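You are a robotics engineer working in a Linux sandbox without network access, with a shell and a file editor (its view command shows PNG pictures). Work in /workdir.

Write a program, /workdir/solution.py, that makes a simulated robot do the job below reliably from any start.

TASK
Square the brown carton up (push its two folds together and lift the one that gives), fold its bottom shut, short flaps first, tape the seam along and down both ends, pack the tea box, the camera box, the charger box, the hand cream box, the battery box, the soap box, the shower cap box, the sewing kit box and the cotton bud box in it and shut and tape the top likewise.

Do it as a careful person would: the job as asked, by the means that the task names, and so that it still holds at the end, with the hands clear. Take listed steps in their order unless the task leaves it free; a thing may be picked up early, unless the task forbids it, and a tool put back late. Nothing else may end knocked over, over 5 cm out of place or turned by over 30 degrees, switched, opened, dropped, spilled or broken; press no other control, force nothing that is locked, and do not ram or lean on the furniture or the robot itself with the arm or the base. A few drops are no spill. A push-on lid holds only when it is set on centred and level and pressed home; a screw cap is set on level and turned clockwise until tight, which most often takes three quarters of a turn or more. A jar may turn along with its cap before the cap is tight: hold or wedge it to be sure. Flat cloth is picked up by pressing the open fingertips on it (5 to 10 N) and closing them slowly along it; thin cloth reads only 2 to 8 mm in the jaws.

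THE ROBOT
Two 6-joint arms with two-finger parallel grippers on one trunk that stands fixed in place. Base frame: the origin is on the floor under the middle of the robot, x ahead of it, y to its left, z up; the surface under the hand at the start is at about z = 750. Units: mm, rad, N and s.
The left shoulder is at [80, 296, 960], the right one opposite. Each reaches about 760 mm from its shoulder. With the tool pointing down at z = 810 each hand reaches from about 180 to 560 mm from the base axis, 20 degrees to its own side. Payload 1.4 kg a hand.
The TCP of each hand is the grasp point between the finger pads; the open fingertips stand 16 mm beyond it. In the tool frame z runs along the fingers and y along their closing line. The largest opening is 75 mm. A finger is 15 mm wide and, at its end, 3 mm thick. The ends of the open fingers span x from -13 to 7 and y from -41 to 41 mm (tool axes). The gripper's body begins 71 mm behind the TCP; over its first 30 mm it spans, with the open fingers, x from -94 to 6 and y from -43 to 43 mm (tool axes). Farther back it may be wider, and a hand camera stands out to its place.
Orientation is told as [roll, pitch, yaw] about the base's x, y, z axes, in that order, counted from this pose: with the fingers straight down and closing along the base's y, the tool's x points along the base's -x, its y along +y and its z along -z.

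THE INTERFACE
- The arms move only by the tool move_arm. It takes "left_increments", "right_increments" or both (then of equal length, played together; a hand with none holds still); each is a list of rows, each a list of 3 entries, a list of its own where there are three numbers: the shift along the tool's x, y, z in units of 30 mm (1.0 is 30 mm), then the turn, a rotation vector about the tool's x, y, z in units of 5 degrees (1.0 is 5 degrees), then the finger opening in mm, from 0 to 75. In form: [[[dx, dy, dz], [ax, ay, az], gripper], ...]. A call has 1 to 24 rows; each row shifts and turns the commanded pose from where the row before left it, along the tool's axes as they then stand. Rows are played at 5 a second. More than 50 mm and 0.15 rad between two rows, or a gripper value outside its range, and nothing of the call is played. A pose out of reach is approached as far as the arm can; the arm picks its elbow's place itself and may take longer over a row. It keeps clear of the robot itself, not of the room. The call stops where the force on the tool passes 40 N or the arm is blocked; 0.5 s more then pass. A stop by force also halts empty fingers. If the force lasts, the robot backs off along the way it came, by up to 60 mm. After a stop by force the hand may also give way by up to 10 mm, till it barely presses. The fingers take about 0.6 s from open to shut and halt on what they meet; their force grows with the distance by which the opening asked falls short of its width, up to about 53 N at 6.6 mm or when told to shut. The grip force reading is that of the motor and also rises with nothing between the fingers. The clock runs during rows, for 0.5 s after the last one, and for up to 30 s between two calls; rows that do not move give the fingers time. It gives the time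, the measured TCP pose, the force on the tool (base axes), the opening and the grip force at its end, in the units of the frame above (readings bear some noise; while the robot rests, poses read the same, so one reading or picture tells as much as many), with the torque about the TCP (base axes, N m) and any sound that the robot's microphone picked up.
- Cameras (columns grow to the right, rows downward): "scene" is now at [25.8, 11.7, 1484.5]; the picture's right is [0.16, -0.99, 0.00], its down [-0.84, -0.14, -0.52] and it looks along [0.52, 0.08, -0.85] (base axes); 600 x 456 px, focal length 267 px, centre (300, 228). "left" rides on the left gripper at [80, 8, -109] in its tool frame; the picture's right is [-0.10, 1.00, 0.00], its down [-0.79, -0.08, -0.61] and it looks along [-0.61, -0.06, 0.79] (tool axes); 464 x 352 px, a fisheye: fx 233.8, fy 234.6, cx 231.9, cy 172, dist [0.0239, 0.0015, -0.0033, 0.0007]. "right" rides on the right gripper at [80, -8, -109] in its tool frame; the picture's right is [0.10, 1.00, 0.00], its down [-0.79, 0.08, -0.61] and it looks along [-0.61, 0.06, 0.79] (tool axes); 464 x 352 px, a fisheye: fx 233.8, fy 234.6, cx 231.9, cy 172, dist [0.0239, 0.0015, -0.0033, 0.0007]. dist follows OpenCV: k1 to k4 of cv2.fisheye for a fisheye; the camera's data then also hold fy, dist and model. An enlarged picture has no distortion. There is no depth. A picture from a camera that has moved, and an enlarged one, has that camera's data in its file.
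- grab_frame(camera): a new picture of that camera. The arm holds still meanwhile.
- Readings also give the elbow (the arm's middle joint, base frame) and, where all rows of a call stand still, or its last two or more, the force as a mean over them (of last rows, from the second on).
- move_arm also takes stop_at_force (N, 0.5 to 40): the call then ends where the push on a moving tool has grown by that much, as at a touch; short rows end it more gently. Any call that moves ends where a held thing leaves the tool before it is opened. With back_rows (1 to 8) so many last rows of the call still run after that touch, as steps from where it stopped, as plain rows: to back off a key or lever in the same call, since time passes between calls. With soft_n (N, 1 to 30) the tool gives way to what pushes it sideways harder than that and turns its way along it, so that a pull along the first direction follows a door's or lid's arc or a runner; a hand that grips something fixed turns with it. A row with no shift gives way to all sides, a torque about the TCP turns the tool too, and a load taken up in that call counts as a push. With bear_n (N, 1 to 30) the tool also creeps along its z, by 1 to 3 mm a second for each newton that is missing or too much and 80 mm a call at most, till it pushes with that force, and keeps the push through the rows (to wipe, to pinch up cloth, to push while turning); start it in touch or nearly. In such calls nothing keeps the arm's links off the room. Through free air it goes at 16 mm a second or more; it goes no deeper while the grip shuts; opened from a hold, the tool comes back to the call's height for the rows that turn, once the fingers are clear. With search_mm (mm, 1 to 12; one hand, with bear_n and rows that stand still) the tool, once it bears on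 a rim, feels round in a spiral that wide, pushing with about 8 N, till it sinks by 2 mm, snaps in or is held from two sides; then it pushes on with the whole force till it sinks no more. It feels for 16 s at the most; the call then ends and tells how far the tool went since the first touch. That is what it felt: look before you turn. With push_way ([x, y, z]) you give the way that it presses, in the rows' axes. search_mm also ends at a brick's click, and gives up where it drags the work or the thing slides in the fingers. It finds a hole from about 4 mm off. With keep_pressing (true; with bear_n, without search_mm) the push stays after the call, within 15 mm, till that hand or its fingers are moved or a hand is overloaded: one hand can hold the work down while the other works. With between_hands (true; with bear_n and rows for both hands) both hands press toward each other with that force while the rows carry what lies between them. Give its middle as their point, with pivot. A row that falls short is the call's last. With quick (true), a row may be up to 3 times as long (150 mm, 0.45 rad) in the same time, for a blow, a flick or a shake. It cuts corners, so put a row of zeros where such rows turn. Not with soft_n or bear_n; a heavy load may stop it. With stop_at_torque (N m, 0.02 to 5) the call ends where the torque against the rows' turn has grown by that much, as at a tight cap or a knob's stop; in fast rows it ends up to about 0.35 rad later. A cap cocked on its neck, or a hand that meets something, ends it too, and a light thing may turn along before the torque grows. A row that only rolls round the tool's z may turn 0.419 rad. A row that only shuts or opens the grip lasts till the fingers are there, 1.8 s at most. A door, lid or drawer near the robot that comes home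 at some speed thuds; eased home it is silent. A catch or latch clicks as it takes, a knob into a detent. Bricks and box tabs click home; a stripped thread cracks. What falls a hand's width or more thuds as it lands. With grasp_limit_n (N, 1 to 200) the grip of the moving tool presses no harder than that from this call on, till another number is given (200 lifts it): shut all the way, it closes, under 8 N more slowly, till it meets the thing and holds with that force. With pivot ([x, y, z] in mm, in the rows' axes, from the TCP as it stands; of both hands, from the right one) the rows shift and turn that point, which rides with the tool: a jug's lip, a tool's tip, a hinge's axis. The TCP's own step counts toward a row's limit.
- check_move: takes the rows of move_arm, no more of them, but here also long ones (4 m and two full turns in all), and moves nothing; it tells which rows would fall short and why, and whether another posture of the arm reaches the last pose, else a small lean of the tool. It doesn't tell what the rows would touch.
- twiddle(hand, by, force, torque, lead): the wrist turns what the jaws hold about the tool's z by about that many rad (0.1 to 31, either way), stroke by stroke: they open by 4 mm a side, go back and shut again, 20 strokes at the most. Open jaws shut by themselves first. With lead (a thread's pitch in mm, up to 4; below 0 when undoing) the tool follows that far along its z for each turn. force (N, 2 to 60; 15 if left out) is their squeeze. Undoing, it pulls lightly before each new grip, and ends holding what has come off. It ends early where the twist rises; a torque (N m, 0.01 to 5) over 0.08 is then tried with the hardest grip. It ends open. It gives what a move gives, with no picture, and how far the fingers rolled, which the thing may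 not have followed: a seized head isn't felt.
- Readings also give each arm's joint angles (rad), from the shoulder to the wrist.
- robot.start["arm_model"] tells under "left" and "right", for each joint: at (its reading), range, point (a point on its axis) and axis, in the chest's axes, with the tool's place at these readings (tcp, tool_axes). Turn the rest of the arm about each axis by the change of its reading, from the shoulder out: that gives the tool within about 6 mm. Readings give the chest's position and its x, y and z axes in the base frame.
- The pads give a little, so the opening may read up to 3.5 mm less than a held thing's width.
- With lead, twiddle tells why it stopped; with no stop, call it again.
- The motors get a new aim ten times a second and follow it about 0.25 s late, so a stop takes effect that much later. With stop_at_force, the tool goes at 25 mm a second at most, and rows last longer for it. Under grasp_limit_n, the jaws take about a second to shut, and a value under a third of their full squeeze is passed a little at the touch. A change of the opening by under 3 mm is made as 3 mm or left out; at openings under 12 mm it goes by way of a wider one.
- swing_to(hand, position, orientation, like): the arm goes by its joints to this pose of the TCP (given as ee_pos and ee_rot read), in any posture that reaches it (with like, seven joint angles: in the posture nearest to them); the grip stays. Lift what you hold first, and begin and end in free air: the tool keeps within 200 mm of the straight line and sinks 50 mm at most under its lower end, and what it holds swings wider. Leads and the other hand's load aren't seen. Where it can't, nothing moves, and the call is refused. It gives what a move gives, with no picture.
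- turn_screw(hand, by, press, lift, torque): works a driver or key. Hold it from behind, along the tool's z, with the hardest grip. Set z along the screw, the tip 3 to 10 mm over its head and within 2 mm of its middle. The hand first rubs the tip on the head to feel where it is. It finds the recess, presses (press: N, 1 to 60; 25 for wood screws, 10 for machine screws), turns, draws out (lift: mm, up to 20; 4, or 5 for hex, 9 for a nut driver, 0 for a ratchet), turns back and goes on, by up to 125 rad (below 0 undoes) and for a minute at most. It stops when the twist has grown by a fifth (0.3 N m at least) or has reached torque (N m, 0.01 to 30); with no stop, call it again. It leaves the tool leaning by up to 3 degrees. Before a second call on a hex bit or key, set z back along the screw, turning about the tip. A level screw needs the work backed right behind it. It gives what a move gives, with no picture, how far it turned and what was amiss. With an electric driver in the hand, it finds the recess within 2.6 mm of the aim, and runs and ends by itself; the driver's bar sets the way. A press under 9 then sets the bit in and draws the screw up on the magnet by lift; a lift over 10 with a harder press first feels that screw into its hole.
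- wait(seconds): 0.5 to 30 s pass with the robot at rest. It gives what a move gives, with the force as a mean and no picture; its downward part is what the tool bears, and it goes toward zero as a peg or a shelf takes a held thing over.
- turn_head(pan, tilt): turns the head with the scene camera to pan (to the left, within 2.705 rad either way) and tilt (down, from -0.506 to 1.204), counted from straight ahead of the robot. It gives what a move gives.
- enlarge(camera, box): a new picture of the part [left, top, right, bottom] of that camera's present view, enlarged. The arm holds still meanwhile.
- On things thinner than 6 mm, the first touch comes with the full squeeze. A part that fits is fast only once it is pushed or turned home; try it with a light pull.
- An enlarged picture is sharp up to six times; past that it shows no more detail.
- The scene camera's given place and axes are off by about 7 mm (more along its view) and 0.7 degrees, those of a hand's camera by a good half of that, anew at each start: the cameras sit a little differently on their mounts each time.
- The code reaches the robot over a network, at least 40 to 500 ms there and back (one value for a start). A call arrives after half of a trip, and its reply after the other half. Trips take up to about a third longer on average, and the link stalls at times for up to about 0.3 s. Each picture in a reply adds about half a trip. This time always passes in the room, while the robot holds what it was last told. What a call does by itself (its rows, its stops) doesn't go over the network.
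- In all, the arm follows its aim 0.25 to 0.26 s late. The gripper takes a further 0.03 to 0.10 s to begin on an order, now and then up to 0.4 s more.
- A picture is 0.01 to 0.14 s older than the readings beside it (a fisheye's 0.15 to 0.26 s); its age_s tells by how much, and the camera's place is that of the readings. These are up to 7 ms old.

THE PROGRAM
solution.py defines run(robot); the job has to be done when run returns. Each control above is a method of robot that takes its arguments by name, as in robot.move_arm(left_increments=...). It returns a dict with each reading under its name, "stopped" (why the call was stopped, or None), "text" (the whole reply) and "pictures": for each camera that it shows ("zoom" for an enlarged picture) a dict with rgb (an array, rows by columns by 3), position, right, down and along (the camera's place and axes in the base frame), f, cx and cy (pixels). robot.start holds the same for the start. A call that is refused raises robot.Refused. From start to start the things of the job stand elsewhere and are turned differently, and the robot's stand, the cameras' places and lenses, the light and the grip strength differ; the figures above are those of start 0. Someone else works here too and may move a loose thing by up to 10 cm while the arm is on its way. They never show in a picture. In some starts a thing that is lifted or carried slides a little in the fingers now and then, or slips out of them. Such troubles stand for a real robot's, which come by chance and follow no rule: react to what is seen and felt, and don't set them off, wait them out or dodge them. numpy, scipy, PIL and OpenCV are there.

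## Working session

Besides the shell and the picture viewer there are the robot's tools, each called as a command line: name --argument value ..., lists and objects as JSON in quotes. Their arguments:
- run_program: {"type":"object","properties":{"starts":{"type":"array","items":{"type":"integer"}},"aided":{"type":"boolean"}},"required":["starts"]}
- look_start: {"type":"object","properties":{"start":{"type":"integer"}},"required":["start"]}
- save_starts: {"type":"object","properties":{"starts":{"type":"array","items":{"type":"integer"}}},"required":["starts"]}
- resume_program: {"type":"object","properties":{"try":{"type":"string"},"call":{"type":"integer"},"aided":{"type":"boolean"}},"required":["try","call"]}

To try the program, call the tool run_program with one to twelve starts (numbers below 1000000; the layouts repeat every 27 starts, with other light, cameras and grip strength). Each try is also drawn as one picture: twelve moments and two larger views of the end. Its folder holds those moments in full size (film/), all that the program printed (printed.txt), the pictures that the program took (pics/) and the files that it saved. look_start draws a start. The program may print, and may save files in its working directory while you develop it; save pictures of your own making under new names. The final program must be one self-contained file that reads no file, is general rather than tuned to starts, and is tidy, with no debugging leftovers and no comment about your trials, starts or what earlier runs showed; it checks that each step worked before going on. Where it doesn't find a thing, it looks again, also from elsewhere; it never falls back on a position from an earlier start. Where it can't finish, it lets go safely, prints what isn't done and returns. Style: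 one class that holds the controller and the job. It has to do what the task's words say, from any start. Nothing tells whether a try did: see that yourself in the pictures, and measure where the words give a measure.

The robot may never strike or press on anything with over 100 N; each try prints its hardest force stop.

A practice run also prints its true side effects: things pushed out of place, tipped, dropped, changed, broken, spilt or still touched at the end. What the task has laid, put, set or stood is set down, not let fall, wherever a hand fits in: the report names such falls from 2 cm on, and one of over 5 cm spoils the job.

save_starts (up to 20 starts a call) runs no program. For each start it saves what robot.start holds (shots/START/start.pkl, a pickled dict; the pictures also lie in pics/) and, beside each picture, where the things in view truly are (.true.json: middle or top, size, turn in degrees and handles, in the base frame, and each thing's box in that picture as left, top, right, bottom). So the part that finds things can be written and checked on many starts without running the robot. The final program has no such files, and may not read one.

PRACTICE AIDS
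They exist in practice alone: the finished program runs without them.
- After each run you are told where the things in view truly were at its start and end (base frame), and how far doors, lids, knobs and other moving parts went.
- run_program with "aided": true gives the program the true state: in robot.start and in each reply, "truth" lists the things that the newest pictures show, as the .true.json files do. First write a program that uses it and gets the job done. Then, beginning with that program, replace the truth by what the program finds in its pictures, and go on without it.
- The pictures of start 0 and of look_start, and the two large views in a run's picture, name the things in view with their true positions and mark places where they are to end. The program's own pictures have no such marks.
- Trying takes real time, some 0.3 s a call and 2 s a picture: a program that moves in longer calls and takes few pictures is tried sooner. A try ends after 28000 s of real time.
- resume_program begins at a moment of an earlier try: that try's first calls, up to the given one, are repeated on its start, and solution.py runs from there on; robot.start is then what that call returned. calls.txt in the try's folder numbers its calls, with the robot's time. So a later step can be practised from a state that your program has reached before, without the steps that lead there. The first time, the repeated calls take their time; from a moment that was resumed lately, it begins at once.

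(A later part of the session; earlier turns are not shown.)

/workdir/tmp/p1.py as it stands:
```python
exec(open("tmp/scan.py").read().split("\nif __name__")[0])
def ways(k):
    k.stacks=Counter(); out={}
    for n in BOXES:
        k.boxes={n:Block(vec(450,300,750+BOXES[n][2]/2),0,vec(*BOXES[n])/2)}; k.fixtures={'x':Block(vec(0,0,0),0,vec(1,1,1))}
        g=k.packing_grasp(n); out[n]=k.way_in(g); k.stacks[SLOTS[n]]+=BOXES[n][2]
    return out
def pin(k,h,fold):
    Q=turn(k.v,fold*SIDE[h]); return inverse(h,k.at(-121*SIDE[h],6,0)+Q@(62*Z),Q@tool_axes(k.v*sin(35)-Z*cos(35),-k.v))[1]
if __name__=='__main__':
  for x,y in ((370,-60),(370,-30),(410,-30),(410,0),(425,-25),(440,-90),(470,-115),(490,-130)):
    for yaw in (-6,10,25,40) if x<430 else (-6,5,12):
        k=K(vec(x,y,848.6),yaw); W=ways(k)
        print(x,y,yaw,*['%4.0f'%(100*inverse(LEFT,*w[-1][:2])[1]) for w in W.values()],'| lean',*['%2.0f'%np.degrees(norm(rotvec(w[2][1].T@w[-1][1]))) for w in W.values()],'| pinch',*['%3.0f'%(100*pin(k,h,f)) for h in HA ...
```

```bash
cd /workdir; cat src/e_boxes.py src/f_pack.py
```

```text
    # ---------------------------------------------------------------- choosing grasps

    def obstacles(self, name):
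        return {other: block for other, block in {**self.boxes, **self.fixtures}.items() if other != name}

    def awkwardness(self, hand, name, p, R, opening):
        """A cost for each of many poses by reach and clearance, and the thing that is nearest to the hand."""
        margin = np.minimum(inverse(hand, p, R)[1], inverse(hand, p + LIFT * Z, R)[1])
        cost = 100 * np.maximum(0.15 - margin, 0) + 1000 * (margin < 0.03)
        nearest, within = np.full(len(p), '', object), margin >= 0.03
        points = p[within, None] + np.concatenate(hand_parts(opening)) @ R[within].transpose(0, 2, 1)
        camera, obstacles = points[:, -8:], self.obstacles(name)
        gaps = np.array([gap(block, points).min(1) for block in obstacles.values()])
        cost[within] += (2 * np.maximum(14 - gaps.min(0), 0) + 3 * np.maximum(TABLE + 12 - camera[..., 2].min(1), 0)
                         + 5 * np.maximum(((215, 892) - camera.mean(1)[:, ::2]).min(1), 0))
        nearest[within] = np.array(list(obstacles))[gaps.argmin(0)]
        return cost, nearest

    def grasp_poses(self, name, across, options):
        """Tool poses across one of a box's sides for rows of (flip, skew, pitch, offset, depth)."""
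        box, (flip, skew, pitch, offset, depth) = self.boxes[name], options.T
        along = box.yaw + 90 * (1 - across) + flip
        R = tool_axes(heading(along + skew) * cos(pitch)[:, None] - np.outer(sin(pitch), Z), -heading(along + skew))
        tip = box.centre + np.outer(box.half[2] - depth + 6 * cos(pitch), Z) + heading(along) * (8 * cos(pitch) + offset)[:, None]
        return tip - R @ TIP, R

    def best_of(self, hand, name, across, options, dislike):
        (p, R), width = self.grasp_poses(name, across, options), 2 * self.boxes[name].half[across]
        opening = min(75, width + 22)
        cost, nearest = self.awkwardness(hand, name, p, R, opening)
        best = np.argmin(cost + dislike)
        return Grasp((cost + dislike)[best], hand, name, p[best], R[best], opening, width, nearest[best])

    def best_grasp(self, hand, name):
        half, grasps = self.boxes[name].half, []
        flip, skew, pitch, off, raised = grid((0, 180), (-16, -8, 0, 8, 16), (95, 85, 75, 66, 58, 52, 46, 42),
                                              (0, 0.4, 0.8), (0, 6)).T
        for across in (0, 1):
            options = np.c_[flip, skew, pitch, off * (6 - half[1 - across]), min(26, 2 * half[2] - 4) - raised]
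            dislike = (0.1 * np.abs(pitch - 78) + 0.4 * np.abs(skew) + 10 * off ** 2 + 0.6 * raised
                       + 1.2 * np.maximum(2 * half[across] / cos(skew) + 15 * np.abs(sin(skew)) - 54, 0))
            grasps.append(self.best_of(hand, name, across, options, dislike))
        return min(grasps)

    def best_pull(self, hand, name):
        """For a box too far to grasp: the upper finger's pad on its top, the lower finger before it."""
        box = self.boxes[name]
        pitch, swing, roll, off, aside = grid((36, 40, 44, 48, 52, 56), (-14, 0, 14), (-90, 90), np.arange(0, 29, 3),
                                              np.arange(-16, 17, 4)).T
        azimuth = bearing(box.centre - arm_base(hand)) + swing
        R = tool_axes(heading(azimuth) * cos(pitch)[:, None] - np.outer(sin(pitch), Z), -Z) @ turn(Z, roll)
        tip = box.centre + box.half[2] * Z - heading(azimuth) * off[:, None] + heading(azimuth + 90) * aside[:, None]
        opening = np.minimum((2 * box.half[2] - 4) / cos(pitch) - 3, 60)
        down = -R[..., 1] * np.sign(R[:, 2:, 1]) * opening[:, None]
        inset = (box.half - np.abs((tip - box.centre) @ turn(Z, box.yaw)))[:, :2].min(1)
        room = np.minimum(gap(box, tip + down + 5 * R[..., 0]), gap(box, tip + down - 5 * R[..., 0]))
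        cost = 12 + 2 * np.maximum(box.half[2] + 3 - inset, 0) + 3 * np.maximum(4 - room, 0) + 0.2 * np.abs(aside)
        p, good = tip + down / 2 - R @ TIP, np.argsort(cost + 1000 * (inverse(hand, tip - R @ TIP, R)[1] < 0.03))[:300]
        extra, nearest = self.awkwardness(hand, name, p[good], R[good], 40)
        best = np.argmin(cost[good] + extra)
        i = good[best]
        return Grasp(cost[i] + extra[best], hand, name, p[i], R[i], opening[i], 0, nearest[best])

    def best_place(self, grasp, spots, dislike, need=6):
        """Which of the spots to set a grasped box on: the cost, the box's centre and the turn that it gets.

        need is the most that it costs if the box is awkward to take from there for packing."""
        def cost_of(p, R):
            return self.awkwardness(grasp.hand, grasp.name, centre + Q @ (p - box.centre), Q @ R, grasp.opening)[0]

        box, others = self.boxes[grasp.name], self.obstacles(grasp.name).values()
        crowding = np.maximum(box.half[:2].min() + 30 - np.min([gap(block, spots + 15 * Z) for block in others], 0), 0)
        index, swing = grid(np.argsort(dislike + crowding)[:150], np.arange(-60, 61, 15)).T
        index = index.astype(int)
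        centre = spots[index] + box.half[2] * Z
        angle = bearing((centre - arm_base(grasp.hand)).T) + swing - bearing(grasp.R[:, 2] - grasp.R[:, 0])
        Q = turn(Z, angle)
        outline = centre[:, None] + (grid((-1, 0, 1), (-1, 0, 1), (-0.2,)) * box.half) @ turn(Z, -box.yaw - angle)
        room = np.min([gap(block, outline).min(1) for block in others], 0)
        cost = cost_of(grasp.p, grasp.R) + 1.2 * np.maximum(30 - room, 0) + 1000 * (room < 5) + 0.04 * np.abs(swing) + dislike[index]
        if grasp.hand == LEFT:
            poses = self.grasp_poses(grasp.name, *self.packing_options(grasp.name, 3))
            cost += np.minimum(np.minimum(*map(cost_of, *poses)), need)
        best = cost.argmin()
        return cost[best], centre[best], angle[best]

    # ---------------------------------------------------------------- clearing the work area

    def stowed(self, centre, margin=0):
        """Whether a box there is clear of the carton's work area and easy for the left hand to reach."""
        return ((centre[..., 1] > self.lane + 205 + margin + 3 * (centre[..., 2] - TABLE))
                & (gap(OPEN_CARTON, centre) > 58 + margin) & (norm((centre - arm_base(LEFT))[..., :2]) < 635 - margin))

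    def free_spots(self, name):
        """Places to stow a box on, and how much each is in the way of the work or of reaching other boxes."""
        spots = grid(np.arange(290, 680, 16), np.arange(self.lane + 247, 620, 16), (TABLE,))
        spots = spots[self.stowed(spots + self.boxes[name].half[2] * Z, 13) & (gap(self.table, spots) < -48)
                      & (gap(self.fixtures['wall'], spots) > 75)]
        dislike = 0.1 * np.maximum(self.lane + 290 - spots[:, 1], 0) - 0.012 * norm(spots - vec(430, 100, TABLE))
        for other, box in self.boxes.items():
            out = box.centre - arm_base(LEFT)
            if other != name and not self.stowed(box.centre) and box.centre[1] > -20 and norm(out[:2]) > 620:
                lane = Block(box.centre - 120 * heading(bearing(out)), bearing(out), vec(120, 35, 100))
                dislike += np.clip(45 - gap(lane, spots), 0, 40)
        return spots, dislike

    def relay_spots(self):
        """Places on the flat carton where the left hand can take a box over, and how far they are for it."""
        spots = np.array([self.at(a, b, 12) for a, b in grid(range(-75, 60, 20), range(-90, 91, 20))])
        return spots, 0.08 * np.abs(norm((spots - arm_base(LEFT))[:, :2]) - 520)

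    def next_clearing(self):
        """The easiest next move toward having all boxes stowed; None when they are."""
        options = []
        for name, box in self.boxes.items():
            if not self.stowed(box.centre):
                for hand in HANDS if box.centre[2] - box.half[2] < TABLE + 6 else (LEFT,):
                    grasp = self.best_grasp(hand, name)
                    options.append(grasp._replace(cost=grasp.cost + 6 * (hand == RIGHT)))
                    if 640 < norm((box.centre - arm_base(hand))[:2]) < 770:
                        options.append(self.best_pull(hand, name))
        options = [grasp._replace(cost=grasp.cost + 12 * self.tried[grasp.hand, grasp.name, grasp.width]) for grasp in options]
        best = min(options, default=None)
        if best and best.cost > 30 and best.nearest in self.boxes and self.stowed(self.boxes[best.nearest].centre):
            blocker = self.best_grasp(LEFT, best.nearest)
            return min(best, blocker._replace(cost=blocker.cost + 25 * self.tried[LEFT, blocker.name, blocker.width]))
        return best

    # ---------------------------------------------------------------- moving boxes

    def limit_grip(self, hand, newtons):
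        self.call('move_arm', grasp_limit_n=newtons, **{hand + '_increments': [[[0, 0, 0], [0, 0, 0], self.want[hand][2]]]})

    def aim(self, grasp):
        """Looks at a box from above the grasp. Gives the grasp corrected, or None if the box is elsewhere."""
        hand, box = grasp.hand, self.boxes[grasp.name]
        p, R = self.want[hand][:2]
        vantage = grasp.p + LIFT * Z - 45 * grasp.R[:, 2] * (1, 1, 0)
        height = 950 if 'carton' in self.fixtures else 875
        self.swing(**{hand: [loose_way(hand, np.r_[p[:2], max(p[2], height)], R),
                             loose_way(hand, np.r_[vantage[:2], height], grasp.R, grasp.opening)]})
        self.move(**{hand: loose_way(hand, vantage, grasp.R)})
        view = self.look(hand)
        seen, score = max((fit_box(view, box._replace(yaw=box.yaw + quarter), (7, 7, 4, 4), 18)
                           for quarter in (0, 90)[:1 + (grasp.name == 'tea')]), key=lambda match: match[1])
        seen = seen._replace(centre=view.position + RANGE * (seen.centre - view.position))
        self.report(grasp, box, seen, score)
        if score < 0.95 or abs(seen.centre[2] - box.centre[2]) > 13:
            self.find_again()
            return None
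        self.boxes[grasp.name] = seen._replace(centre=np.r_[seen.centre[:2], box.centre[2]])
        if norm(seen.centre - box.centre) > 22 or abs(seen.yaw - box.yaw) > 12:
            return None
        Q = turn(Z, seen.yaw - box.yaw)
        return grasp._replace(p=seen.centre + Q @ (grasp.p - box.centre), R=Q @ grasp.R)

    def find_again(self):
        """Takes the hands out of the way and looks for all boxes that are still on the table."""
        self.rise(height=950 if 'carton' in self.fixtures else 865)
        self.boxes = self.find_boxes(list(self.boxes))
        if 'flat' in self.fixtures:
            self.see_flat(self.flat.centre, 25)
            for name, box in self.boxes.items():
                ray, raised = self.head.position - box.centre, 12 * (gap(self.flat, box.centre * (1, 1, 0) + TABLE * Z) < 0)
                self.boxes[name] = box._replace(centre=box.centre + ray / ray[2] * (TABLE + raised + box.half[2] - box.centre[2]))

    def holds(self, grasp):
        return abs(self.opening(grasp.hand) - grasp.width + 1) < 6

    def pick(self, grasp):
        """Grasps a box and lifts it. Gives the grasp as it was made, or None."""
        hand = grasp.hand
        self.move(**{hand: way(grasp.p + 38 * Z, grasp.R)})
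        self.settle(hand)
        self.move(10, **{hand: way(grasp.p)})
        self.brief(hand)
        if self.pose(hand)[0][2] - grasp.p[2] < 7:
            self.move(**{hand: way(grip=0)})
            self.brief(hand)
            made = grasp._replace(p=self.pose(hand)[0])
            if self.holds(grasp):
                self.move(15, **{hand: way(grasp.p + LIFT * Z)})
                if self.holds(grasp):
                    return made
        self.move(**{hand: [way(grip=75), way(grasp.p + LIFT * Z)]})
        return self.find_again()

    def put(self, grasp, centre, angle):
        """Carries a box low over the table and sets it down."""
        hand, box = grasp.hand, self.boxes[grasp.name]
        base, Q = arm_base(hand), turn(Z, wrap(angle))
        a, b = grasp.p - base, centre + Q @ (grasp.p - box.centre) - base
        path = []
        for share in np.linspace(0, 1, 5)[1:]:
            radius, azimuth = ((1 - share) * vec(norm(a[:2]), bearing(a)) + share * vec(norm(b[:2]), bearing(b)))
            path.append(way(base + radius * heading(azimuth) + (max(a[2], b[2]) + LIFT) * Z, turn(Z, share * wrap(angle)) @ grasp.R))
        outline = np.concatenate([p + np.concatenate(hand_parts(75)) @ R.T for p, R, _, _ in path[:-1]])
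        if 'carton' in self.fixtures and gap(self.fixtures['carton'], outline).min() < 10:
            path = [loose_way(hand, p + 130 * Z, R) for p, R, _, _ in [self.want[hand], *path]] + path[-1:]
        self.move(25, **{hand: path})
        if not self.holds(grasp):
            self.move(**{hand: way(grip=75)})
            return self.find_again()
        self.move(15, **{hand: way(base + b + 15 * Z)})
        self.settle(hand)
        self.move(8, **{hand: way(base + b - 2 * Z)})
        self.brief(hand)
        self.move(**{hand: [way(grip=grasp.opening), way(base + b + LIFT * Z)]})
        self.boxes[grasp.name] = Block(centre, box.yaw + angle, box.half)

    def pull(self, grasp):
        """Draws a box nearer under a finger's pad."""
        hand, box = grasp.hand, self.boxes[grasp.name]
        out = (box.centre - arm_base(hand)) * (1, 1, 0)
        shift = -unit(out) * np.clip(norm(out) - 650, 35, 70)
        self.move(**{hand: way(grasp.p + 38 * Z, grasp.R)})
        self.settle(hand)
        self.move(8, pressing=True, **{hand: [way(grasp.p), way(force=-4 * Z), way(grasp.p + shift, force=1.5 * unit(shift) - 4 * Z),
                                              way(), way(grasp.p + 1.2 * shift + LIFT * Z)]})
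        self.find_again()

    def shift_box(self, grasp, *places):
        """One try at pulling a box nearer or at setting it on the best of the places."""
        self.tried[grasp.hand, grasp.name, grasp.width] += 1
        grasp = self.aim(grasp)
        if grasp and not grasp.width:
            self.pull(grasp)
        elif grasp:
            cost, centre, angle = self.best_place(grasp, *places)
            if cost > 500:
                raise RuntimeError(f'there is no room for the {grasp.name} box')
            grasp = self.pick(grasp)
            if grasp:
                self.put(grasp, centre, angle)

    def clear_work_area(self):
        """Stows all boxes on the left; the right hand passes those that only it can reach by way of the flat carton."""
        last = LEFT
        for hand in HANDS:
            self.limit_grip(hand, 12)
        for _ in range(45):
            grasp = self.next_clearing()
            if grasp is None:
                return self.rise(last, height=865)
            if grasp.cost > 500:
                raise RuntimeError(f'the {grasp.name} box is out of reach')
            if grasp.hand != last:
                self.rise(last, height=865)
                last = grasp.hand
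            self.shift_box(grasp, *(self.free_spots(grasp.name) if last == LEFT else self.relay_spots()))
        raise RuntimeError('the boxes cannot be cleared away')

    # ---------------------------------------------------------------- packing

    @staticmethod
    def packing_hold(name):
        """The hand's pitch and its offset on the box that keep it clear of the carton's ends."""
        return (80, -9) if SLOTS[name][0] > 0 else (91, 11)

    def packing_options(self, name, *flatter):
        """The side across which a box is taken for packing, and the ways to do so."""
        half, (pitch, offset) = self.boxes[name].half, self.packing_hold(name)
        return half[:2].argmin(), grid((0, 180), (0,), pitch - vec(*flatter), (offset,), (min(20, 2 * half[2] - 4),))

    def packing_grasp(self, name):
        across, options = self.packing_options(name, 0, 4, 8)
        return self.best_of(LEFT, name, across, options, 1.5 * (options[0, 2] - options[:, 2]))

    def way_in(self, grasp):
        """The path of a grasped box between the long flaps down to its slot, where it leans away from the wall."""
        box, (a, b) = self.boxes[grasp.name], SLOTS[grasp.name]
        level = turn(Z, self.yaw - 90 - bearing(grasp.R[:, 2] - grasp.R[:, 0]))
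        tilt = self.packing_hold(grasp.name)[0] - np.degrees(np.arctan2(-grasp.R[2, 2], -grasp.R[2, 0]))
        lean = turn(self.u, 14 * np.sign(b)) @ turn(self.v, tilt)
        edge = np.sign(b) * grasp.width / 2 * self.v
        floor = FLOOR + self.stacks[a, b] + box.half.max() * abs(sin(tilt)) - self.origin[2]
        R = lean @ level @ grasp.R
        tip = self.at(a, b, floor) - edge + lean @ (level @ (grasp.p - box.centre) + box.half[2] * Z + edge) + R @ TIP
        a, b = (tip - self.origin) @ np.c_[self.u, self.v]
        points = self.at(-170, 0, 135), self.at(a - 50, 0.3 * b, 85), self.at(a - 4, 0.7 * b, 30), tip + 22 * Z - 0.08 * b * self.v
        return [tip_way(point, within_reach(LEFT, point, R, (2, 1, 3), 0.03)) for point in points] + [tip_way(tip, R)]

    def way_to_pack(self, name):
        """The cheaper of packing a box as it lies and of first setting it elsewhere.

        Gives the cost, the grasp, the places to choose from if any, and where it is taken for packing."""
        direct = self.packing_grasp(name)
        plan = direct.cost + 2 * max(direct.cost - 18, 0) + 10 * self.tried[name], direct, None, direct.p
        if plan[0] < 20:
            return plan
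        grasp, (spots, dislike) = self.best_grasp(LEFT, name), self.free_spots(name)
        places = spots, dislike + np.maximum(norm((spots - arm_base(LEFT))[:, :2]) - 530, 0), 400
        cost, centre, _ = self.best_place(grasp, *places)
        cost += 20 + grasp.cost + 10 * self.tried[LEFT, name, grasp.width]
        return plan if plan[0] < cost else (cost, grasp, places, centre)

    def next_packing(self, name):
        """The grasp for the next move toward packing a box, with the places for it unless it goes into the carton."""
        best = self.way_to_pack(name)[:3]
        for other, box in self.boxes.items():
            grasp = self.best_grasp(LEFT, other)
            effort = 22 + grasp.cost + 15 * self.tried[LEFT, other, grasp.width]
            if other != name and effort < best[0]:
                self.boxes[other] = box._replace(centre=ZERO)
                cost, _, _, needed = self.way_to_pack(name)
                self.boxes[other] = box
                if effort + cost < best[0]:
                    spots, dislike = self.free_spots(other)
                    places = spots, dislike + sum(0.6 * np.maximum(125 - norm(spots - p), 0) for p in (needed, self.boxes[name].centre))
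                    best = min(best, (effort + cost + self.best_place(grasp, *places)[0], grasp, places), key=lambda plan: plan[0])
        if best[0] > 500:
            raise RuntimeError(f'cannot get at the {name} box')
        return best[1:]

    def see_open(self):
        self.see_standing(self.folds, 3)
        self.fixtures['carton'] = OPEN_CARTON._replace(centre=self.at(-25, 0, TABLE - self.origin[2]), yaw=self.yaw)

    def put_in(self, grasp):
        """Sets a lifted box in its slot."""
        self.see_open()
        (p, R), path = self.want[LEFT][:2], self.way_in(grasp)
        self.swing(30, left=[loose_way(LEFT, np.r_[(p + 0.2 * (path[0][0] - p))[:2], 980], R), path[0]])
        if not self.holds(grasp):
            self.move(left=way(grip=75))
            return self.find_again()
        self.move(20, left=path[1:3])
        self.settle(LEFT)
        self.move(10, left=path[3:])
        self.brief()
        self.move(left=way(grip=grasp.width + 8))
        self.move(15, left=path[3:1:-1])
        self.move(left=path[1::-1])
        self.stacks[SLOTS[grasp.name]] += 2 * self.boxes.pop(grasp.name).half[2]
        self.swing(left=loose_way(LEFT, vec(390, 270, 985), R))
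        self.report_packed()

    def pack(self):
        self.limit_grip(LEFT, 12)
        self.find_again()
        self.see_open()
        for name in list(self.boxes):
            self.tried.clear()
            for _ in range(10):
                grasp, places = self.next_packing(name)
                if places:
                    self.shift_box(grasp, *places)
                elif grasp := self.aim(grasp):
                    self.tried[name] += 1
                    if grasp := self.pick(grasp):
                        self.put_in(grasp)
                if name not in self.boxes:
                    break
            else:
                raise RuntimeError(f'cannot pack the {name} box')
        self.limit_grip(LEFT, 200)
        self.park()
        self.see_open()
```

```bash
cd /workdir; cat dev/e1.py dev/d.py; cat solution.py; cat lg.sh; cat dry.py
```

```text
def lying(s): Dev.moved=1; s.open_carton()
def tape(s): s.take_gun(); s.start_tape(); print('finish',s.finish_tape()); s.put_gun()
def home(s): s.shift_gun(*s.gun_home); s.park(); s.zoom(s.origin,160)
STEPS=[('stock',Dev.take_stock),('gun',Dev.set_gun_aside),('cleared',Dev.clear_work_area),('lying',lying),('stand',lambda s:s.erect(*BOTTOM_PLACE)),('creased',Dev.crease_short_flaps),
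 ('short',Dev.fold_short_flaps),('long',Dev.fold_long_flaps),('taped',tape),('over',Dev.turn_over),('upright',lambda s:s.erect(*PACKING_PLACE)),('splayed',Dev.splay),('packed',Dev.pack),
 ('moved',lambda s:s.erect(*TOP_PLACE)),('creased2',Dev.crease_short_flaps),('short2',Dev.fold_short_flaps),('long2',Dev.fold_long_flaps),('taped2',tape),('home',home)]
def run(robot): stages(robot,STEPS,None,trace=('moved','creased2'),quiet=('short','long','taped'))
import sys, pickle, glob, time, os
np.set_printoptions(precision=1,suppress=True,linewidth=200)
class Dev(Packer):
    def __init__(s,robot,resume=None,old=None):
        s.T={}; s.n=0; s.cam=None
        Packer.__init__(s,robot)
        s.note(robot.start)
        if resume=='auto':
            import pickle
            key=(round(robot.start['t'],1),tuple(robot.start['left_ee_pos']),tuple(robot.start['right_ee_pos'])); resume=None
            if 'DRY' in globals(): f=DRYCK
            else: f=max((f for f in glob.glob(f'/workdir/runs/1*/ck_*_*.pkl')+glob.glob(f'/workdir/runs/2*/ck_*_*.pkl') if abs(float(f[:-4].split('_')[-1])-key[0])<2 and np.allclose(pickle.load(open(f,'rb'))['key'],key[1]+key[2],atol=2)),key=os.path.getmtime)
            s.__dict__.update(pickle.load(open(f,'rb'))); s.tr=0; s.n0=s.n
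        if resume:
            s.__dict__.update(pickle.load(open(glob.glob(f'/workdir/runs/{resume[0]:03d}_*{resume[2] if len(resume)>2 else ""}/ck_{resume[1]}.pkl')[0],'rb')))
        if old:
            cmd,grip,mem,s.n,s.T=pickle.load(open(glob.glob(f'/workdir/runs/{old[0]:03d}_*/ck_{old[1]}.pkl')[0],'rb')); s.cam=mem.get('cam')
            s.sent={h:tuple(cmd[h][:2]) for h in HANDS}; s.want={h:way(*cmd[h][:2],grip[h]) for h in HANDS}
    def note(s,r):
        for t in r.get('truth') or []: s.T[t['name']]=t
        if r.get('pictures'): s.lasttruth=r.get('truth') or []
        if 'scene' in r.get('pictures',{}): s.cam={k:v for k,v in r['pictures']['scene'].items() if k!='rgb'}
    def call(s,c,**a):
        r=Packer.call(s,c,**a); s.n+=1; s.note(r)
        if r.get('stopped'): print('STOP',s.n,r['stopped'][:110])
        for l in r['text'].split('\n'):
            if not l.startswith(('t:','left_','right_','chest','head pan','heard','left joints','right joints','stopped','stops so')) and c=='move_arm' and l.strip(): print('TEXT',s.n,l[:200])
        return r
    def ck(s,tag=''):
        s.key=(*s.reading['left_ee_pos'],*s.reading['right_ee_pos']); s.stage=tag
        pickle.dump({k:v for k,v in s.__dict__.items() if k not in('robot','reading','last')},open(f'ck_{s.n}_{round(s.reading["t"],1)}.pkl','wb')); print('--ck',s.n,tag,'t',s.reading['t'])
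    def view_of(s,c,pic):
        v=Packer.view_of(s,c,pic); s.last=(c,pic,v.position,v.axes,np.packbits(v.clear>0)); return v
    def keep(s,kind,*a): pickle.dump((s.last,getattr(s,'table_tint',None),a),open(f'v_{s.n:04d}_{kind}.pkl','wb'))
    def report(s,g,box,seen,score):
        t=s.T.get(g.name+' box'); s.keep('box',g,box,seen,t)
        print(f"{s.n} {g.name[:5]} {g.hand[0]} {'grasp' if g.width else 'pull'} c={g.cost:.0f} pitch={np.degrees(np.arcsin(-g.R[2,2])):.0f} at={box.centre.round()} d={(seen.centre-box.centre).round()},{seen.yaw-box.yaw:.0f} sc={score:.1f}",t and f"true={(seen.centre-t['centre']).round()},{wrap(seen.yaw-t['yaw'],180):.0f} tilt={t.get('tilt')}")
    def report_carton(s,x,fit):
        st,f=fit[2:]
        out=''; tr=None
        if s.reading.get('truth') or s.T:
            s.T={t['name']:t for t in s.lasttruth}|{k:v for k,v in s.T.items() if 'carton' not in k}
            if any('carton' in k for k in s.T):
                oo,R,sh,n=s.tcarton(); c=oo+R@vec(85*cos(sh),0,86*sin(sh)); ax=R[:,2]@(Z if st[0] else heading(f[3]))
                tr=(c,bearing(R[:,0])+90,sh if ax>0 else 180-sh); out=f'err={(f[:2]-c[:2]).round()} {f[3]-tr[1]:.1f} sh{f[4]-tr[2]:.0f}'
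        s.keep('carton',st,x,f,tr); print(f'{s.n} carton',*f[[0,1,3,4,5,6,7,8] if sum(abs(f[5:]))>2 else [0,1,3,4]].round().astype(int),'SL'[st[0]],f'q={fit.quality:.2f}',out,end=''); s.ang2()
    def calibrate(s,sv):
        print('sightings',[len(sv[h][0]) for h in HANDS],[bool(sv[h][1].any()) for h in HANDS]); Packer.calibrate(s,sv)
        print('cal',*[np.degrees(s.offset[h]) for h in HANDS],*s.mount.values())
        if s.T: print('world',np.mean([b.centre-s.T[n+' box']['centre'] for n,b in s.boxes.items() if n+' box' in s.T],0))
    def brief(s,h=None):
        if h:
            e=s.pose(h)[0]-s.want[h][0]
            if norm(e)>3.5: print('    err',sys._getframe(1).f_code.co_name,e.round(),'op',s.opening(h))
            return
        for h in HANDS:
            p,R=s.pose(h); c,C=s.want[h][:2]; d=p+R@s.contact[h]-s.origin; e=p+R@s.contact[h]-c-C@s.contact[h]; A=np.c_[s.u,s.v,Z]
            if abs(d@s.u)<260: print(f'{h[0]} tip={(d@A).round()} err={(e@A).round()} op={s.opening(h)}',end=' ')
        print()
    def show(s,*hs,tag=''):
        for h in hs or HANDS:
            p,R=s.pose(h); c,C=s.want[h][:2]
            print(f"{tag} {h[0]} p={p} err={p-c} {np.degrees(rotvec(R@C.T))} F={s.reading[h+'_wrist_force']} op={s.opening(h)}")
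    def pic(s,c='scene'): return s.call('grab_frame',camera=c)['pictures'][c]
    def zo(s,P,w=130):
        from vis import proj
        if s.cam is None: s.pic()
        u=np.clip(proj(s.cam,P),[w,w*.76],[600-w,456-w*.76]); s.T={k:v for k,v in s.T.items() if 'carton' not in k}
        s.call('enlarge',camera='scene',box=[int(b) for b in(u[0]-w,u[1]-w*.76,u[0]+w,u[1]+w*.76)]); s.ang()
    def ang(s):
        print('   ',{''.join(w[0] for w in n.replace('brown carton ','').replace('back','Back').split()):round(t['now']) for n,t in sorted(s.T.items()) if 'now' in t}, [s.T['brown carton'][k] for k in('centre','yaw','tilt')] if 'brown carton' in s.T else None,[x[7:] for x in s.sounds]); s.sounds=[]

    # ---- truth in place of vision
    def fresh(s,P=None,w=150):
        s.T={k:v for k,v in s.T.items() if 'carton' not in k}
        if P is None: s.pic()
        else:
            from vis import proj
            if s.cam is None: s.pic()
            u=np.clip(proj(s.cam,P),[w,w*.76],[600-w,456-w*.76]); s.call('enlarge',camera='scene',box=[int(b) for b in(u[0]-w,u[1]-w*.76,u[0]+w,u[1]+w*.76)])
    def tcarton(s):
        """front wall centre, axes (u, toward top flaps, inward), shear"""
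        T={k.replace('brown carton','').strip():t for k,t in s.T.items() if 'carton' in k}
        def res(x):
            R=Rotation.from_rotvec(x[3:6]).as_matrix(); t=vec(cos(x[6]*50),0,sin(x[6]*50)); A=vec(-120,0,2); B=vec(120,0,2); n=vec(t[2],0,-t[0])
            W={'front':ZERO,'right':B+85*t+1.8*n,'left':A+85*t-1.8*n,'back':(A+B)/2+170*t+vec(0,0,1.8+6*cos(x[6]*50)**8)}; out=[]; w=lambda p:x[:3]*100+R@p
            for k,e in T.items():
                p=k.split()
                if k=='': out.append(w(ZERO)-e['centre'])
                elif k=='inside': out.append(w(vec(0,-45,86))-e['top'])
                elif p[1]=='wall':
                    out+=[w(W[p[0]])-e['centre'],.7*(w({'right':B,'left':A+170*t,'back':B+170*t}[p[0]])-e['pivot'])]
                else: out.append(w(W[p[0]]+Y*(1 if p[1]=='top' else -1)*(46.6 if p[0] in('left','right') else 51))-e['pivot'])
                if 'axis' in e:
                    d={'wall':Y,'front':X,'back':X,'left':t,'right':t}['wall' if p[1]=='wall' else p[0]]; out.append(60*np.cross(R@d,e['axis']))
                if 'yaw' in e: out.append([60*sin(bearing(R[:,0])-e['yaw'])])
                if k.endswith('wall') and 'now' in e: out.append([3*(x[6]*50-(180-e['now'] if p[0]=='back' else e['now']))])
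            return np.concatenate(out)
        best=min((least_squares(res,np.r_[4.5,-1,8.5,rotvec(turn(Z,-90)@turn(X,-a)),b]) for a,b in((0,.04),(0,1.5),(90,1.7),(180,1.8),(270,1.8))),key=lambda r:r.cost); x=best.x
        return x[:3]*100,Rotation.from_rotvec(x[3:6]).as_matrix(),x[6]*50,len(T)
    def where(s,P=None,w=150,tag=''):
        s.fresh(P,w); o,R,sh,n=s.tcarton(); c=o+R@vec(85*cos(sh),0,86*sin(sh))
        print(f'  {tag} mid=%d,%d,%d'%tuple(c),f'y{bearing(R[:,0])+90:.0f} phi{np.degrees(np.arctan2(-R[2,1],R[2,2]))%360:.0f} r{np.degrees(R[2,0]):.0f} sh{sh:.0f}',end=''); s.ang2(); return o,R,sh,c
    def ang2(s):
        print('',*[''.join(w[0] for w in n.replace('brown carton ','').replace('back','Back').split()[:2])+str(round(t['now'])) for n,t in sorted(s.T.items()) if 'now' in t and 'flap' in n and abs(t['now'])>3],*[x[7:] for x in s.sounds]); s.sounds=[]
    def report_gun(s,p,yaw,m):
        t={t['name']:t for t in s.lasttruth}.get('blue tape gun') if getattr(s,'lasttruth',0) else None
        s.keep('gun',[p+ring(r,np.arange(0,361,10))@turn(Z,-yaw) for r in(37.5,55)]+[p+np.array([[-108,-11,15],[12,-11,15],[12,11,15],[-108,11,15],[-108,-11,15]])@turn(Z,-yaw)])
        print(s.n,'gun',p[:2].round(),round(yaw),f'm={m:.2f}',t and f"err={(p-t['handles'][0]-48*heading(t['yaw']))[:2].round()} {yaw-t['yaw']:.0f} tilt={t['tilt']}")
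    def note_(s,tag):
        if getattr(s,'quiet',0): return
        o=s.where(s.origin if s.origin[2]>800 else None,130,tag=f'{s.n} {tag}')
        if s.origin[2]>800 and tag not in('turning','near','squeezed') and norm((o[3]-s.origin)[:2])>45: raise RuntimeError('carton moved')
    def troller(s):
        if not s.T or s.quiet: return
        s.T.pop('blue tape gun',0); s.pic(); s.T.get('blue tape gun') or s.pic('right')
        if 'blue tape gun' not in s.T: return
        t=s.T['blue tape gun']; d=vec(*t['centre'])-t['handles'][0]
        p,R=s.pose(RIGHT); n=unit(R[:,2]-unit(d)*(unit(d)@R[:,2])); e=unit(d); f=np.cross(n,e)
        ang=np.degrees(np.arctan2(17.7,93.7)); a=e*cos(ang)+f*sin(ang); b=e*sin(ang)-f*cos(ang)
        r=vec(*t['centre'])+141*a-50*b; A=np.c_[s.u,s.v,Z]
        print('  roller true',(r-s.origin)@A,'read',(p+R@s.contact[RIGHT]-s.origin)@A); return r,p+R@ROLLER
    def report_roller(s,x,m):
        p,R=s.pose(RIGHT); s.keep('gun',[p+(x+12*heading(np.arange(0,361,10))-26*Z)@R.T]); print(s.n,'roller',x-ROLLER,'m=%.2f'%m,'seen',(p+R@x-s.origin)@np.c_[s.u,s.v,Z]); s.troller()
    def lays_tape(s,*a):
        t=s.tr; s.tr=0; r=Packer.lays_tape(s,*a); s.tr=t; print(s.n,'lays',r,*[x[7:] for x in s.sounds],end=' '); s.sounds=[]; s.brief(); return r
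    def report_packed(s):
        if not s.T: return
        s.zoom(s.origin,150); A=np.c_[s.u,s.v,Z]
        print('  in:',*['%s %d,%d,%d y%d t%d'%(t['name'][:4],*(vec(*t['centre'])-s.origin)@A+(0,0,91.6),wrap(t['yaw']-s.yaw+90,180),t.get('tilt',0)) for t in s.lasttruth if t['name'].endswith(' box') and t['name'][:-4] not in s.boxes],*[x[7:] for x in s.sounds],sep=' | '); s.sounds=[]
    def force(s,h):
        q=inverse(h,*s.read_pose(h))[0]; d=inverse(h,*s.sent[h])[0]-q
        J=np.stack([give(h,q[None],e[None],s.contact[h])[0] for e in np.eye(3)],1)
        F=np.linalg.lstsq(J/LAG[:,None],d/LAG,rcond=None)[0]; A=np.c_[s.u,s.v,Z]
        print('   ',h[0],'defl',np.degrees(d),'F',F@A,'read',vec(*s.reading[h+'_wrist_force'])@A)
    def trace(s,on=True,pics=()):
        """print the tips after every move"""
        s.tr=on
    def move(s,*a,**k):
        Packer.move(s,*a,**k)
        if getattr(s,'tr',0):
            f=sys._getframe(1)
            if f.f_code.co_name=='swing': f=f.f_back
            A=np.c_[s.u,s.v,Z]; o=f'{s.n} {f.f_code.co_name[:9]}'
            for h in HANDS:
                if h in k:
                    p,R=s.pose(h); c,C=s.want[h][:2]; d=p+R@s.contact[h]-s.origin; e=p+R@s.contact[h]-c-C@s.contact[h]
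                    o+=' %s %d,%d,%d e%d,%d,%d F%d,%d,%d o%.0f'%(h[0].upper(),*(d@A).round(),*(e@A).round(),*(vec(*s.reading[h+'_wrist_force'])@A).round(),s.opening(h))
            print(o,*[x[7:] for x in s.sounds]); s.sounds=[]
            if s.tr==2: s.where(s.origin,130)

def stages(robot,steps,stop=None,trace=(),quiet=()):
    """runs the named steps, from the checkpoint that this try was resumed at"""
    s=Dev(robot,'auto' if robot.start['t']>0 or 'DRYCK' in globals() else None); names=[n for n,_ in steps]
    for n,f in steps[names.index(s.stage)+1 if hasattr(s,'stage') else 0:]:
        s.tr=((n in trace)+2*(n+'!' in trace))*('DRY' not in globals()); s.quiet=n in quiet; f(s); s.ck(n)
        if n==stop: break
import sys, traceback
sys.path.insert(0, '/workdir/dev')
_log = open('log.txt', 'w', buffering=1)
import types
sys.modules['exp'] = types.ModuleType('exp'); _G = sys.modules['exp'].__dict__
for _f in "tmp/all.py dev/d.py dev/e1.py".split():
    _src = open('/workdir/' + _f).read()
    open('src_' + _f.split('/')[-1], 'w').write(_src)
    exec(compile(_src, _f, 'exec'), _G)
def run(robot):
    out = sys.stdout
    sys.stdout = _log
    try:
        _G['run'](robot)
    except Exception:
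        traceback.print_exc(file=_log); print(traceback.format_exc()[-120:], file=out)
    sys.stdout = out
#!/bin/sh
# lg.sh [from stage] [grep -v pattern] [max lines]: logs of the last run, after the named checkpoint
cd /workdir; n=$(ls runs | tail -1 | cut -d_ -f1)
for d in runs/${RUN:-$n}_*; do echo "== $d"; (if [ -n "$1" ] && grep -q "^--ck.* $1 " $d/log.txt; then sed -n "/^--ck.* $1 /,\$p" $d/log.txt; else cat $d/log.txt; fi) | grep -v "^  File\|^    .*[(~^]\|^Traceback\|${2:-zzzz}" | cut -c1-150 | tail -${3:-70}; done
"""kinematic dry run of the loader's files (no physics): finds unreachable poses"""
import sys,os,re,pickle,json,glob,types,numpy as np
sys.path.insert(0,'/workdir/dev'); os.makedirs('/workdir/tmp/dry',exist_ok=True); os.chdir('/workdir/tmp/dry')
sys.modules['exp']=types.ModuleType('exp'); G=sys.modules['exp'].__dict__
os.system('cd /workdir; cat src/*.py > tmp/all.py')
for f in re.search(r'in "(.*)"\.split',open('/workdir/solution.py').read()).group(1).split(): exec(compile(open('/workdir/'+f).read(),f,'exec'),G)
from exp import *
S=int(sys.argv[1]) if len(sys.argv)>1 else 1; G['DRY']=True
T={t['name']:t for f in glob.glob(f'/workdir/shots/{S}/pics/*.true.json') for t in json.load(open(f))['things']}
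FLAT=[(375,-38,12),(470,-60,0),(500,-131,7),(456,-123,-12),(325,-192,-43),(520,-110,0),(481,-19,15),(377,15,-3),(442,-74,-10),(420,-10,0),(524,-111,-17),(410,-70,4),(389,-138,-5),(466,-101,4)][S]
class R:
    start=pickle.load(open(f'/workdir/shots/{S}/start.pkl','rb'))
    def __getattr__(s,n): return lambda **k: dict(s.start,stopped=None,text='',truth=[],pictures=dict(s.start['pictures'],zoom=s.start['pictures']['scene']))
D=Dev; rp=D.read_pose; D.read_pose=lambda s,h: s.sent[h] if hasattr(s,'sent') else rp(s,h)
ps=D.pose; D.pose=lambda s,h: s.want[h][:2] if hasattr(s,'want') else ps(s,h)
D.show=D.ang=D.ang2=D.ck=D.settle=D.where=D.note_=D.report_roller=D.report_packed=D.touch=D.troller=D.calibrate=D.report=D.report_carton=D.report_gun=D.brief=D.check_pinch=lambda *a,**k:None
D.holds=D.pinches=lambda *a:True
D.find_boxes=lambda s,names:{n:s.boxes.get(n) or Block(vec(*T[n+' box']['centre']),T[n+' box']['yaw'],vec(*BOXES[n])/2) for n in names if n+' box' in T}
G['fit_box']=lambda v,b,*a:(b._replace(centre=v.position+(b.centre-v.position)/RANGE),2)
def lk(s,c):
    v=make_view(R.start['pictures'][c])
    if c=='scene': return v
    p,Q=s.pose(c); return v._replace(position=p+Q@[80,0,-109])
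D.look=lk; D.zoom=lambda s,*a:s.look('scene')
D.sightings=lambda s,v:{}
def fc(v,b,st,x,sp):
    x=x.copy()
    if st==(True,False) and x[4]<5 and not hasattr(D,'moved'): x[:2]=vec(*FLAT[:2])+85*heading(FLAT[2]-90)[:2]; x[3]=FLAT[2]
    return Fit(1+(st[0]==getattr(D,'dlying',0)),1,st,x)
G['fit_carton']=fc
pu=D.pull
def pull(s,g):
    pu(s,g); b=s.boxes[g.name]; o=(b.centre-arm_base(g.hand))*(1,1,0); s.boxes[g.name]=b._replace(centre=b.centre-unit(o)*np.clip(norm(o)-650,35,70))
D.pull=pull
D.report=lambda s,g,*a:print(f"{g.name[:3]}:{g.hand[0]}{'' if g.width else 'P'}{g.cost:.0f}",end=' ')
if os.path.exists('/workdir/dev/drystub.py'): exec(open('/workdir/dev/drystub.py').read())
pl=D.play; seen=set()
def say(*a):
    if a[:3] not in seen: seen.add(a[:3]); print(' ',*a)
def caller():
    f=sys._getframe(2)
    while f.f_code.co_name in('move','swing','loose_way','g','park','rise','<dictcomp>','<listcomp>'): f=f.f_back
    return f.f_code.co_name,f.f_lineno
def play(s,rows,*a,**k):
    for h in rows:
        q=np.array([r[0] for r in rows[h]]); p,R=forward(h,q); m=inverse(h,p,R)[1]; c=p+R@[88,0,-118]
        if m.min()<.02: say('tight',*caller(),h,round(m.min(),2),p[m.argmin()].round(),np.degrees(q[m.argmin()]).round())
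        b=(c[:,0]<182)&(c[:,2]<900)
        if b.any(): say('body',*caller(),h,c[b][0].round())
        f=sys._getframe(1); names=[]
        while f: names.append(f.f_code.co_name); f=f.f_back
        if getattr(s,'model',None) is not None:
            import geo
            P=carton_panels(s.model[0][None],s.model[1])[0]; hp=geo.hand_points(rows[h][-1][1]); worst=(99,)
            sw=-SIDE[h]*np.degrees(q[:,0]); e=arm_base(h)+heading(sw)*(20+UPPER*np.sin(q[:,1:2]))+Z*UPPER*np.cos(q[:,1:2]); fo=q[:,1:2]+q[:,2:3]-CRANK; w=e+FORE*(heading(sw)*np.sin(fo)+Z*np.cos(fo))
            parts={n:p[:,None]+v[::3]@R.transpose(0,2,1) for n,v in hp.items() if 'swing' in names or n not in('tip','finger')}; parts['fore']=np.stack([e+t*(w-e) for t in np.linspace(0,1,9)],1)
            for n,v in parts.items():
                for i,pan in enumerate(P):
                    d=geo.dist(v.reshape(-1,3),(pan[0],pan[1]-pan[0],pan[3]-pan[0]))-35*(n=='fore')
                    worst=min(worst,(round(d),n,'lrfb'[i//3]+('wall','flap','end')[i%3]))
            if worst[0]<(14 if 'swing' in names else 5): say('near',*caller(),h,*worst)
    return pl(s,rows,*a,**k)
D.play=play
wr=within_reach
def wr2(h,P,R,*a,**k):
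    Q=wr(h,P,R,*a,**k); d=np.degrees(rotvec(R.T@Q))
    if np.linalg.norm(d)>13: say('lean',*caller(),h,d.round())
    return Q
G['within_reach']=wr2
run(R()); print('dry ok')
```

```bash
cd /workdir; cat tmp/p2.py; cat dev/drystub.py; cat dev/ed.py
```

```text
exec(open("tmp/p1.py").read().split("\nif __name__")[0])
K.see_roller=lambda s:s.move(right=s.roller(165,35,12))
K.lays_tape=lambda s,*p:s.move(right=list(p)) or True
k=K(vec(410,-22,848.6),2)
for n,W in ways(k).items():
    print(n,'|'.join(geo.clear(k,w,BOXES[n][1]+8*(i==4),14,l=-35,r=-35,depth=91) for i,w in enumerate(W)))
for z,x,y in ((932.6,455,-128),(848.6,455,-128),(848.6,470,-110),(848.6,490,-130),(848.6,470,-150),(848.6,490,-160),(848.6,510,-130)):
    o=''
    for yaw in (4,10,16):
        k=K(vec(x,y,z),yaw); k.fold_short_flaps(); w=k.want[RIGHT]; c=geo.clear(k,w,0,99,[(n+p,'*') for n in'lrfb' for p in('flap','wall') if n+p!='fflap']).split(':')[-1]
        o+=f' | bar{100*k.m[RIGHT]:3.0f},{c:>2}'; k.reset()
        k.fold_long_flaps(); o+=f' L{100*k.m[LEFT]:3.0f} d{k.d:3.0f} ->%d,%d,%d'%(*k.origin[:2],k.yaw); k.reset(); k.contact[RIGHT]=ROLLER; k.start_tape(); k.finish_tape(); o+=f' T{100*k.m[LEFT]:3.0f},{100*k.m[RIGHT]:3.0f} d{k.d:3.0f}'
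    print(int(z),x,y,o)
GUN={0:(457,-390,3),1:(395,-482,2),2:(495,-535,19),3:(423,-468,-17),5:(425,-492,5),6:(472,-444,9),7:(377,-342,-19)}.get(S,(FLAT[0]-40,FLAT[1]-400,0))
_sg=D.see_gun
def sg(s,side):
    g=s.gun or (vec(*GUN[:2],780)+48*heading(GUN[2]),GUN[2]); G['find_gun']=lambda v:(*g,1); _sg(s,side)
D.see_gun=sg; D.holds_gun=lambda s:True
_fc=G['fit_carton']
def fc2(v,b,st,x,sp):
    f=_fc(v,b,st,x,sp); x=f.x
    if st==(True,False) and 20<x[4]<60: x[4]=72; x[1]+=20
    return f
G['fit_carton']=fc2

_sf=D.set_frame; _sc=D.see_carton
def sc(s,st,g,sp):
    D.dlying=st is None; _sc(s,st,g,sp); st=(s.lying,s.upright); o=s.origin+(85*cos(s.shear)*s.u if st[0] else 0); s.model=[vec(*o[:2],TABLE,s.yaw,s.shear,*s.folds),st]
D.see_carton=sc
def wrapm(name,before=None,after=None):
    f=getattr(D,name,None)
    def g(s,*a,**k):
        if before: before(s,*a,**k)
        r=f(s,*a,**k)
        if after: after(s,*a,**k)
        return r
    if f: setattr(D,name,g)
def none(s,*a,**k): s.model=None
for n in('square_up','stand_up','lay_down','drag','carry'): wrapm(n,none)
def nt(s,tag):
    F={'splayed':{5:-38,6:-38},'right':{6:90},'left':{5:90},'back 43':{8:37},'back 76':{8:76},'back flat':{8:90},'front':{7:45}}.get(tag,{})
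    for i,v in F.items() if s.model else (): s.model[0][i]=v
D.note_=nt
def shut(s,*a): s.model[0][5:]=90
wrapm('take_gun',shut)
G['find_roller']=lambda *a:(ROLLER,1)
def lt(s,*p): s.move(8,right=list(p)); return True
D.lays_tape=lt
def sub(f,a,b,n=1):
    f='/workdir/'+f; s=open(f).read(); assert a in s,(f,a); open(f,'w').write(s.replace(a,b) if n==0 else s.replace(a,b,n))
def method(f,name,text):
    """replace a function or method (up to the next def/section at its indent)"""
    import re
    f='/workdir/'+f; s=open(f).read(); m=re.search(r'^( *)(@staticmethod\n *)?def '+name+r'\(',s,re.M); assert m,(f,name); ind=m[1]
    e=re.search(r'\n\n+(?= {0,%d}\S)'%len(ind),s[m.end():]); 
    pos=m.end()
    while e and len(re.match(r' *',s[pos+e.end():])[0])>len(ind): pos+=e.end(); e=re.search(r'\n\n+(?= {0,%d}\S)'%len(ind),s[pos:])
    end=pos+e.start() if e else len(s.rstrip('\n'))
    text=text.strip('\n'); open(f,'w').write(s[:m.start()]+text+s[end:] if text else s[:m.start()]+s[end:].lstrip('\n'))
```

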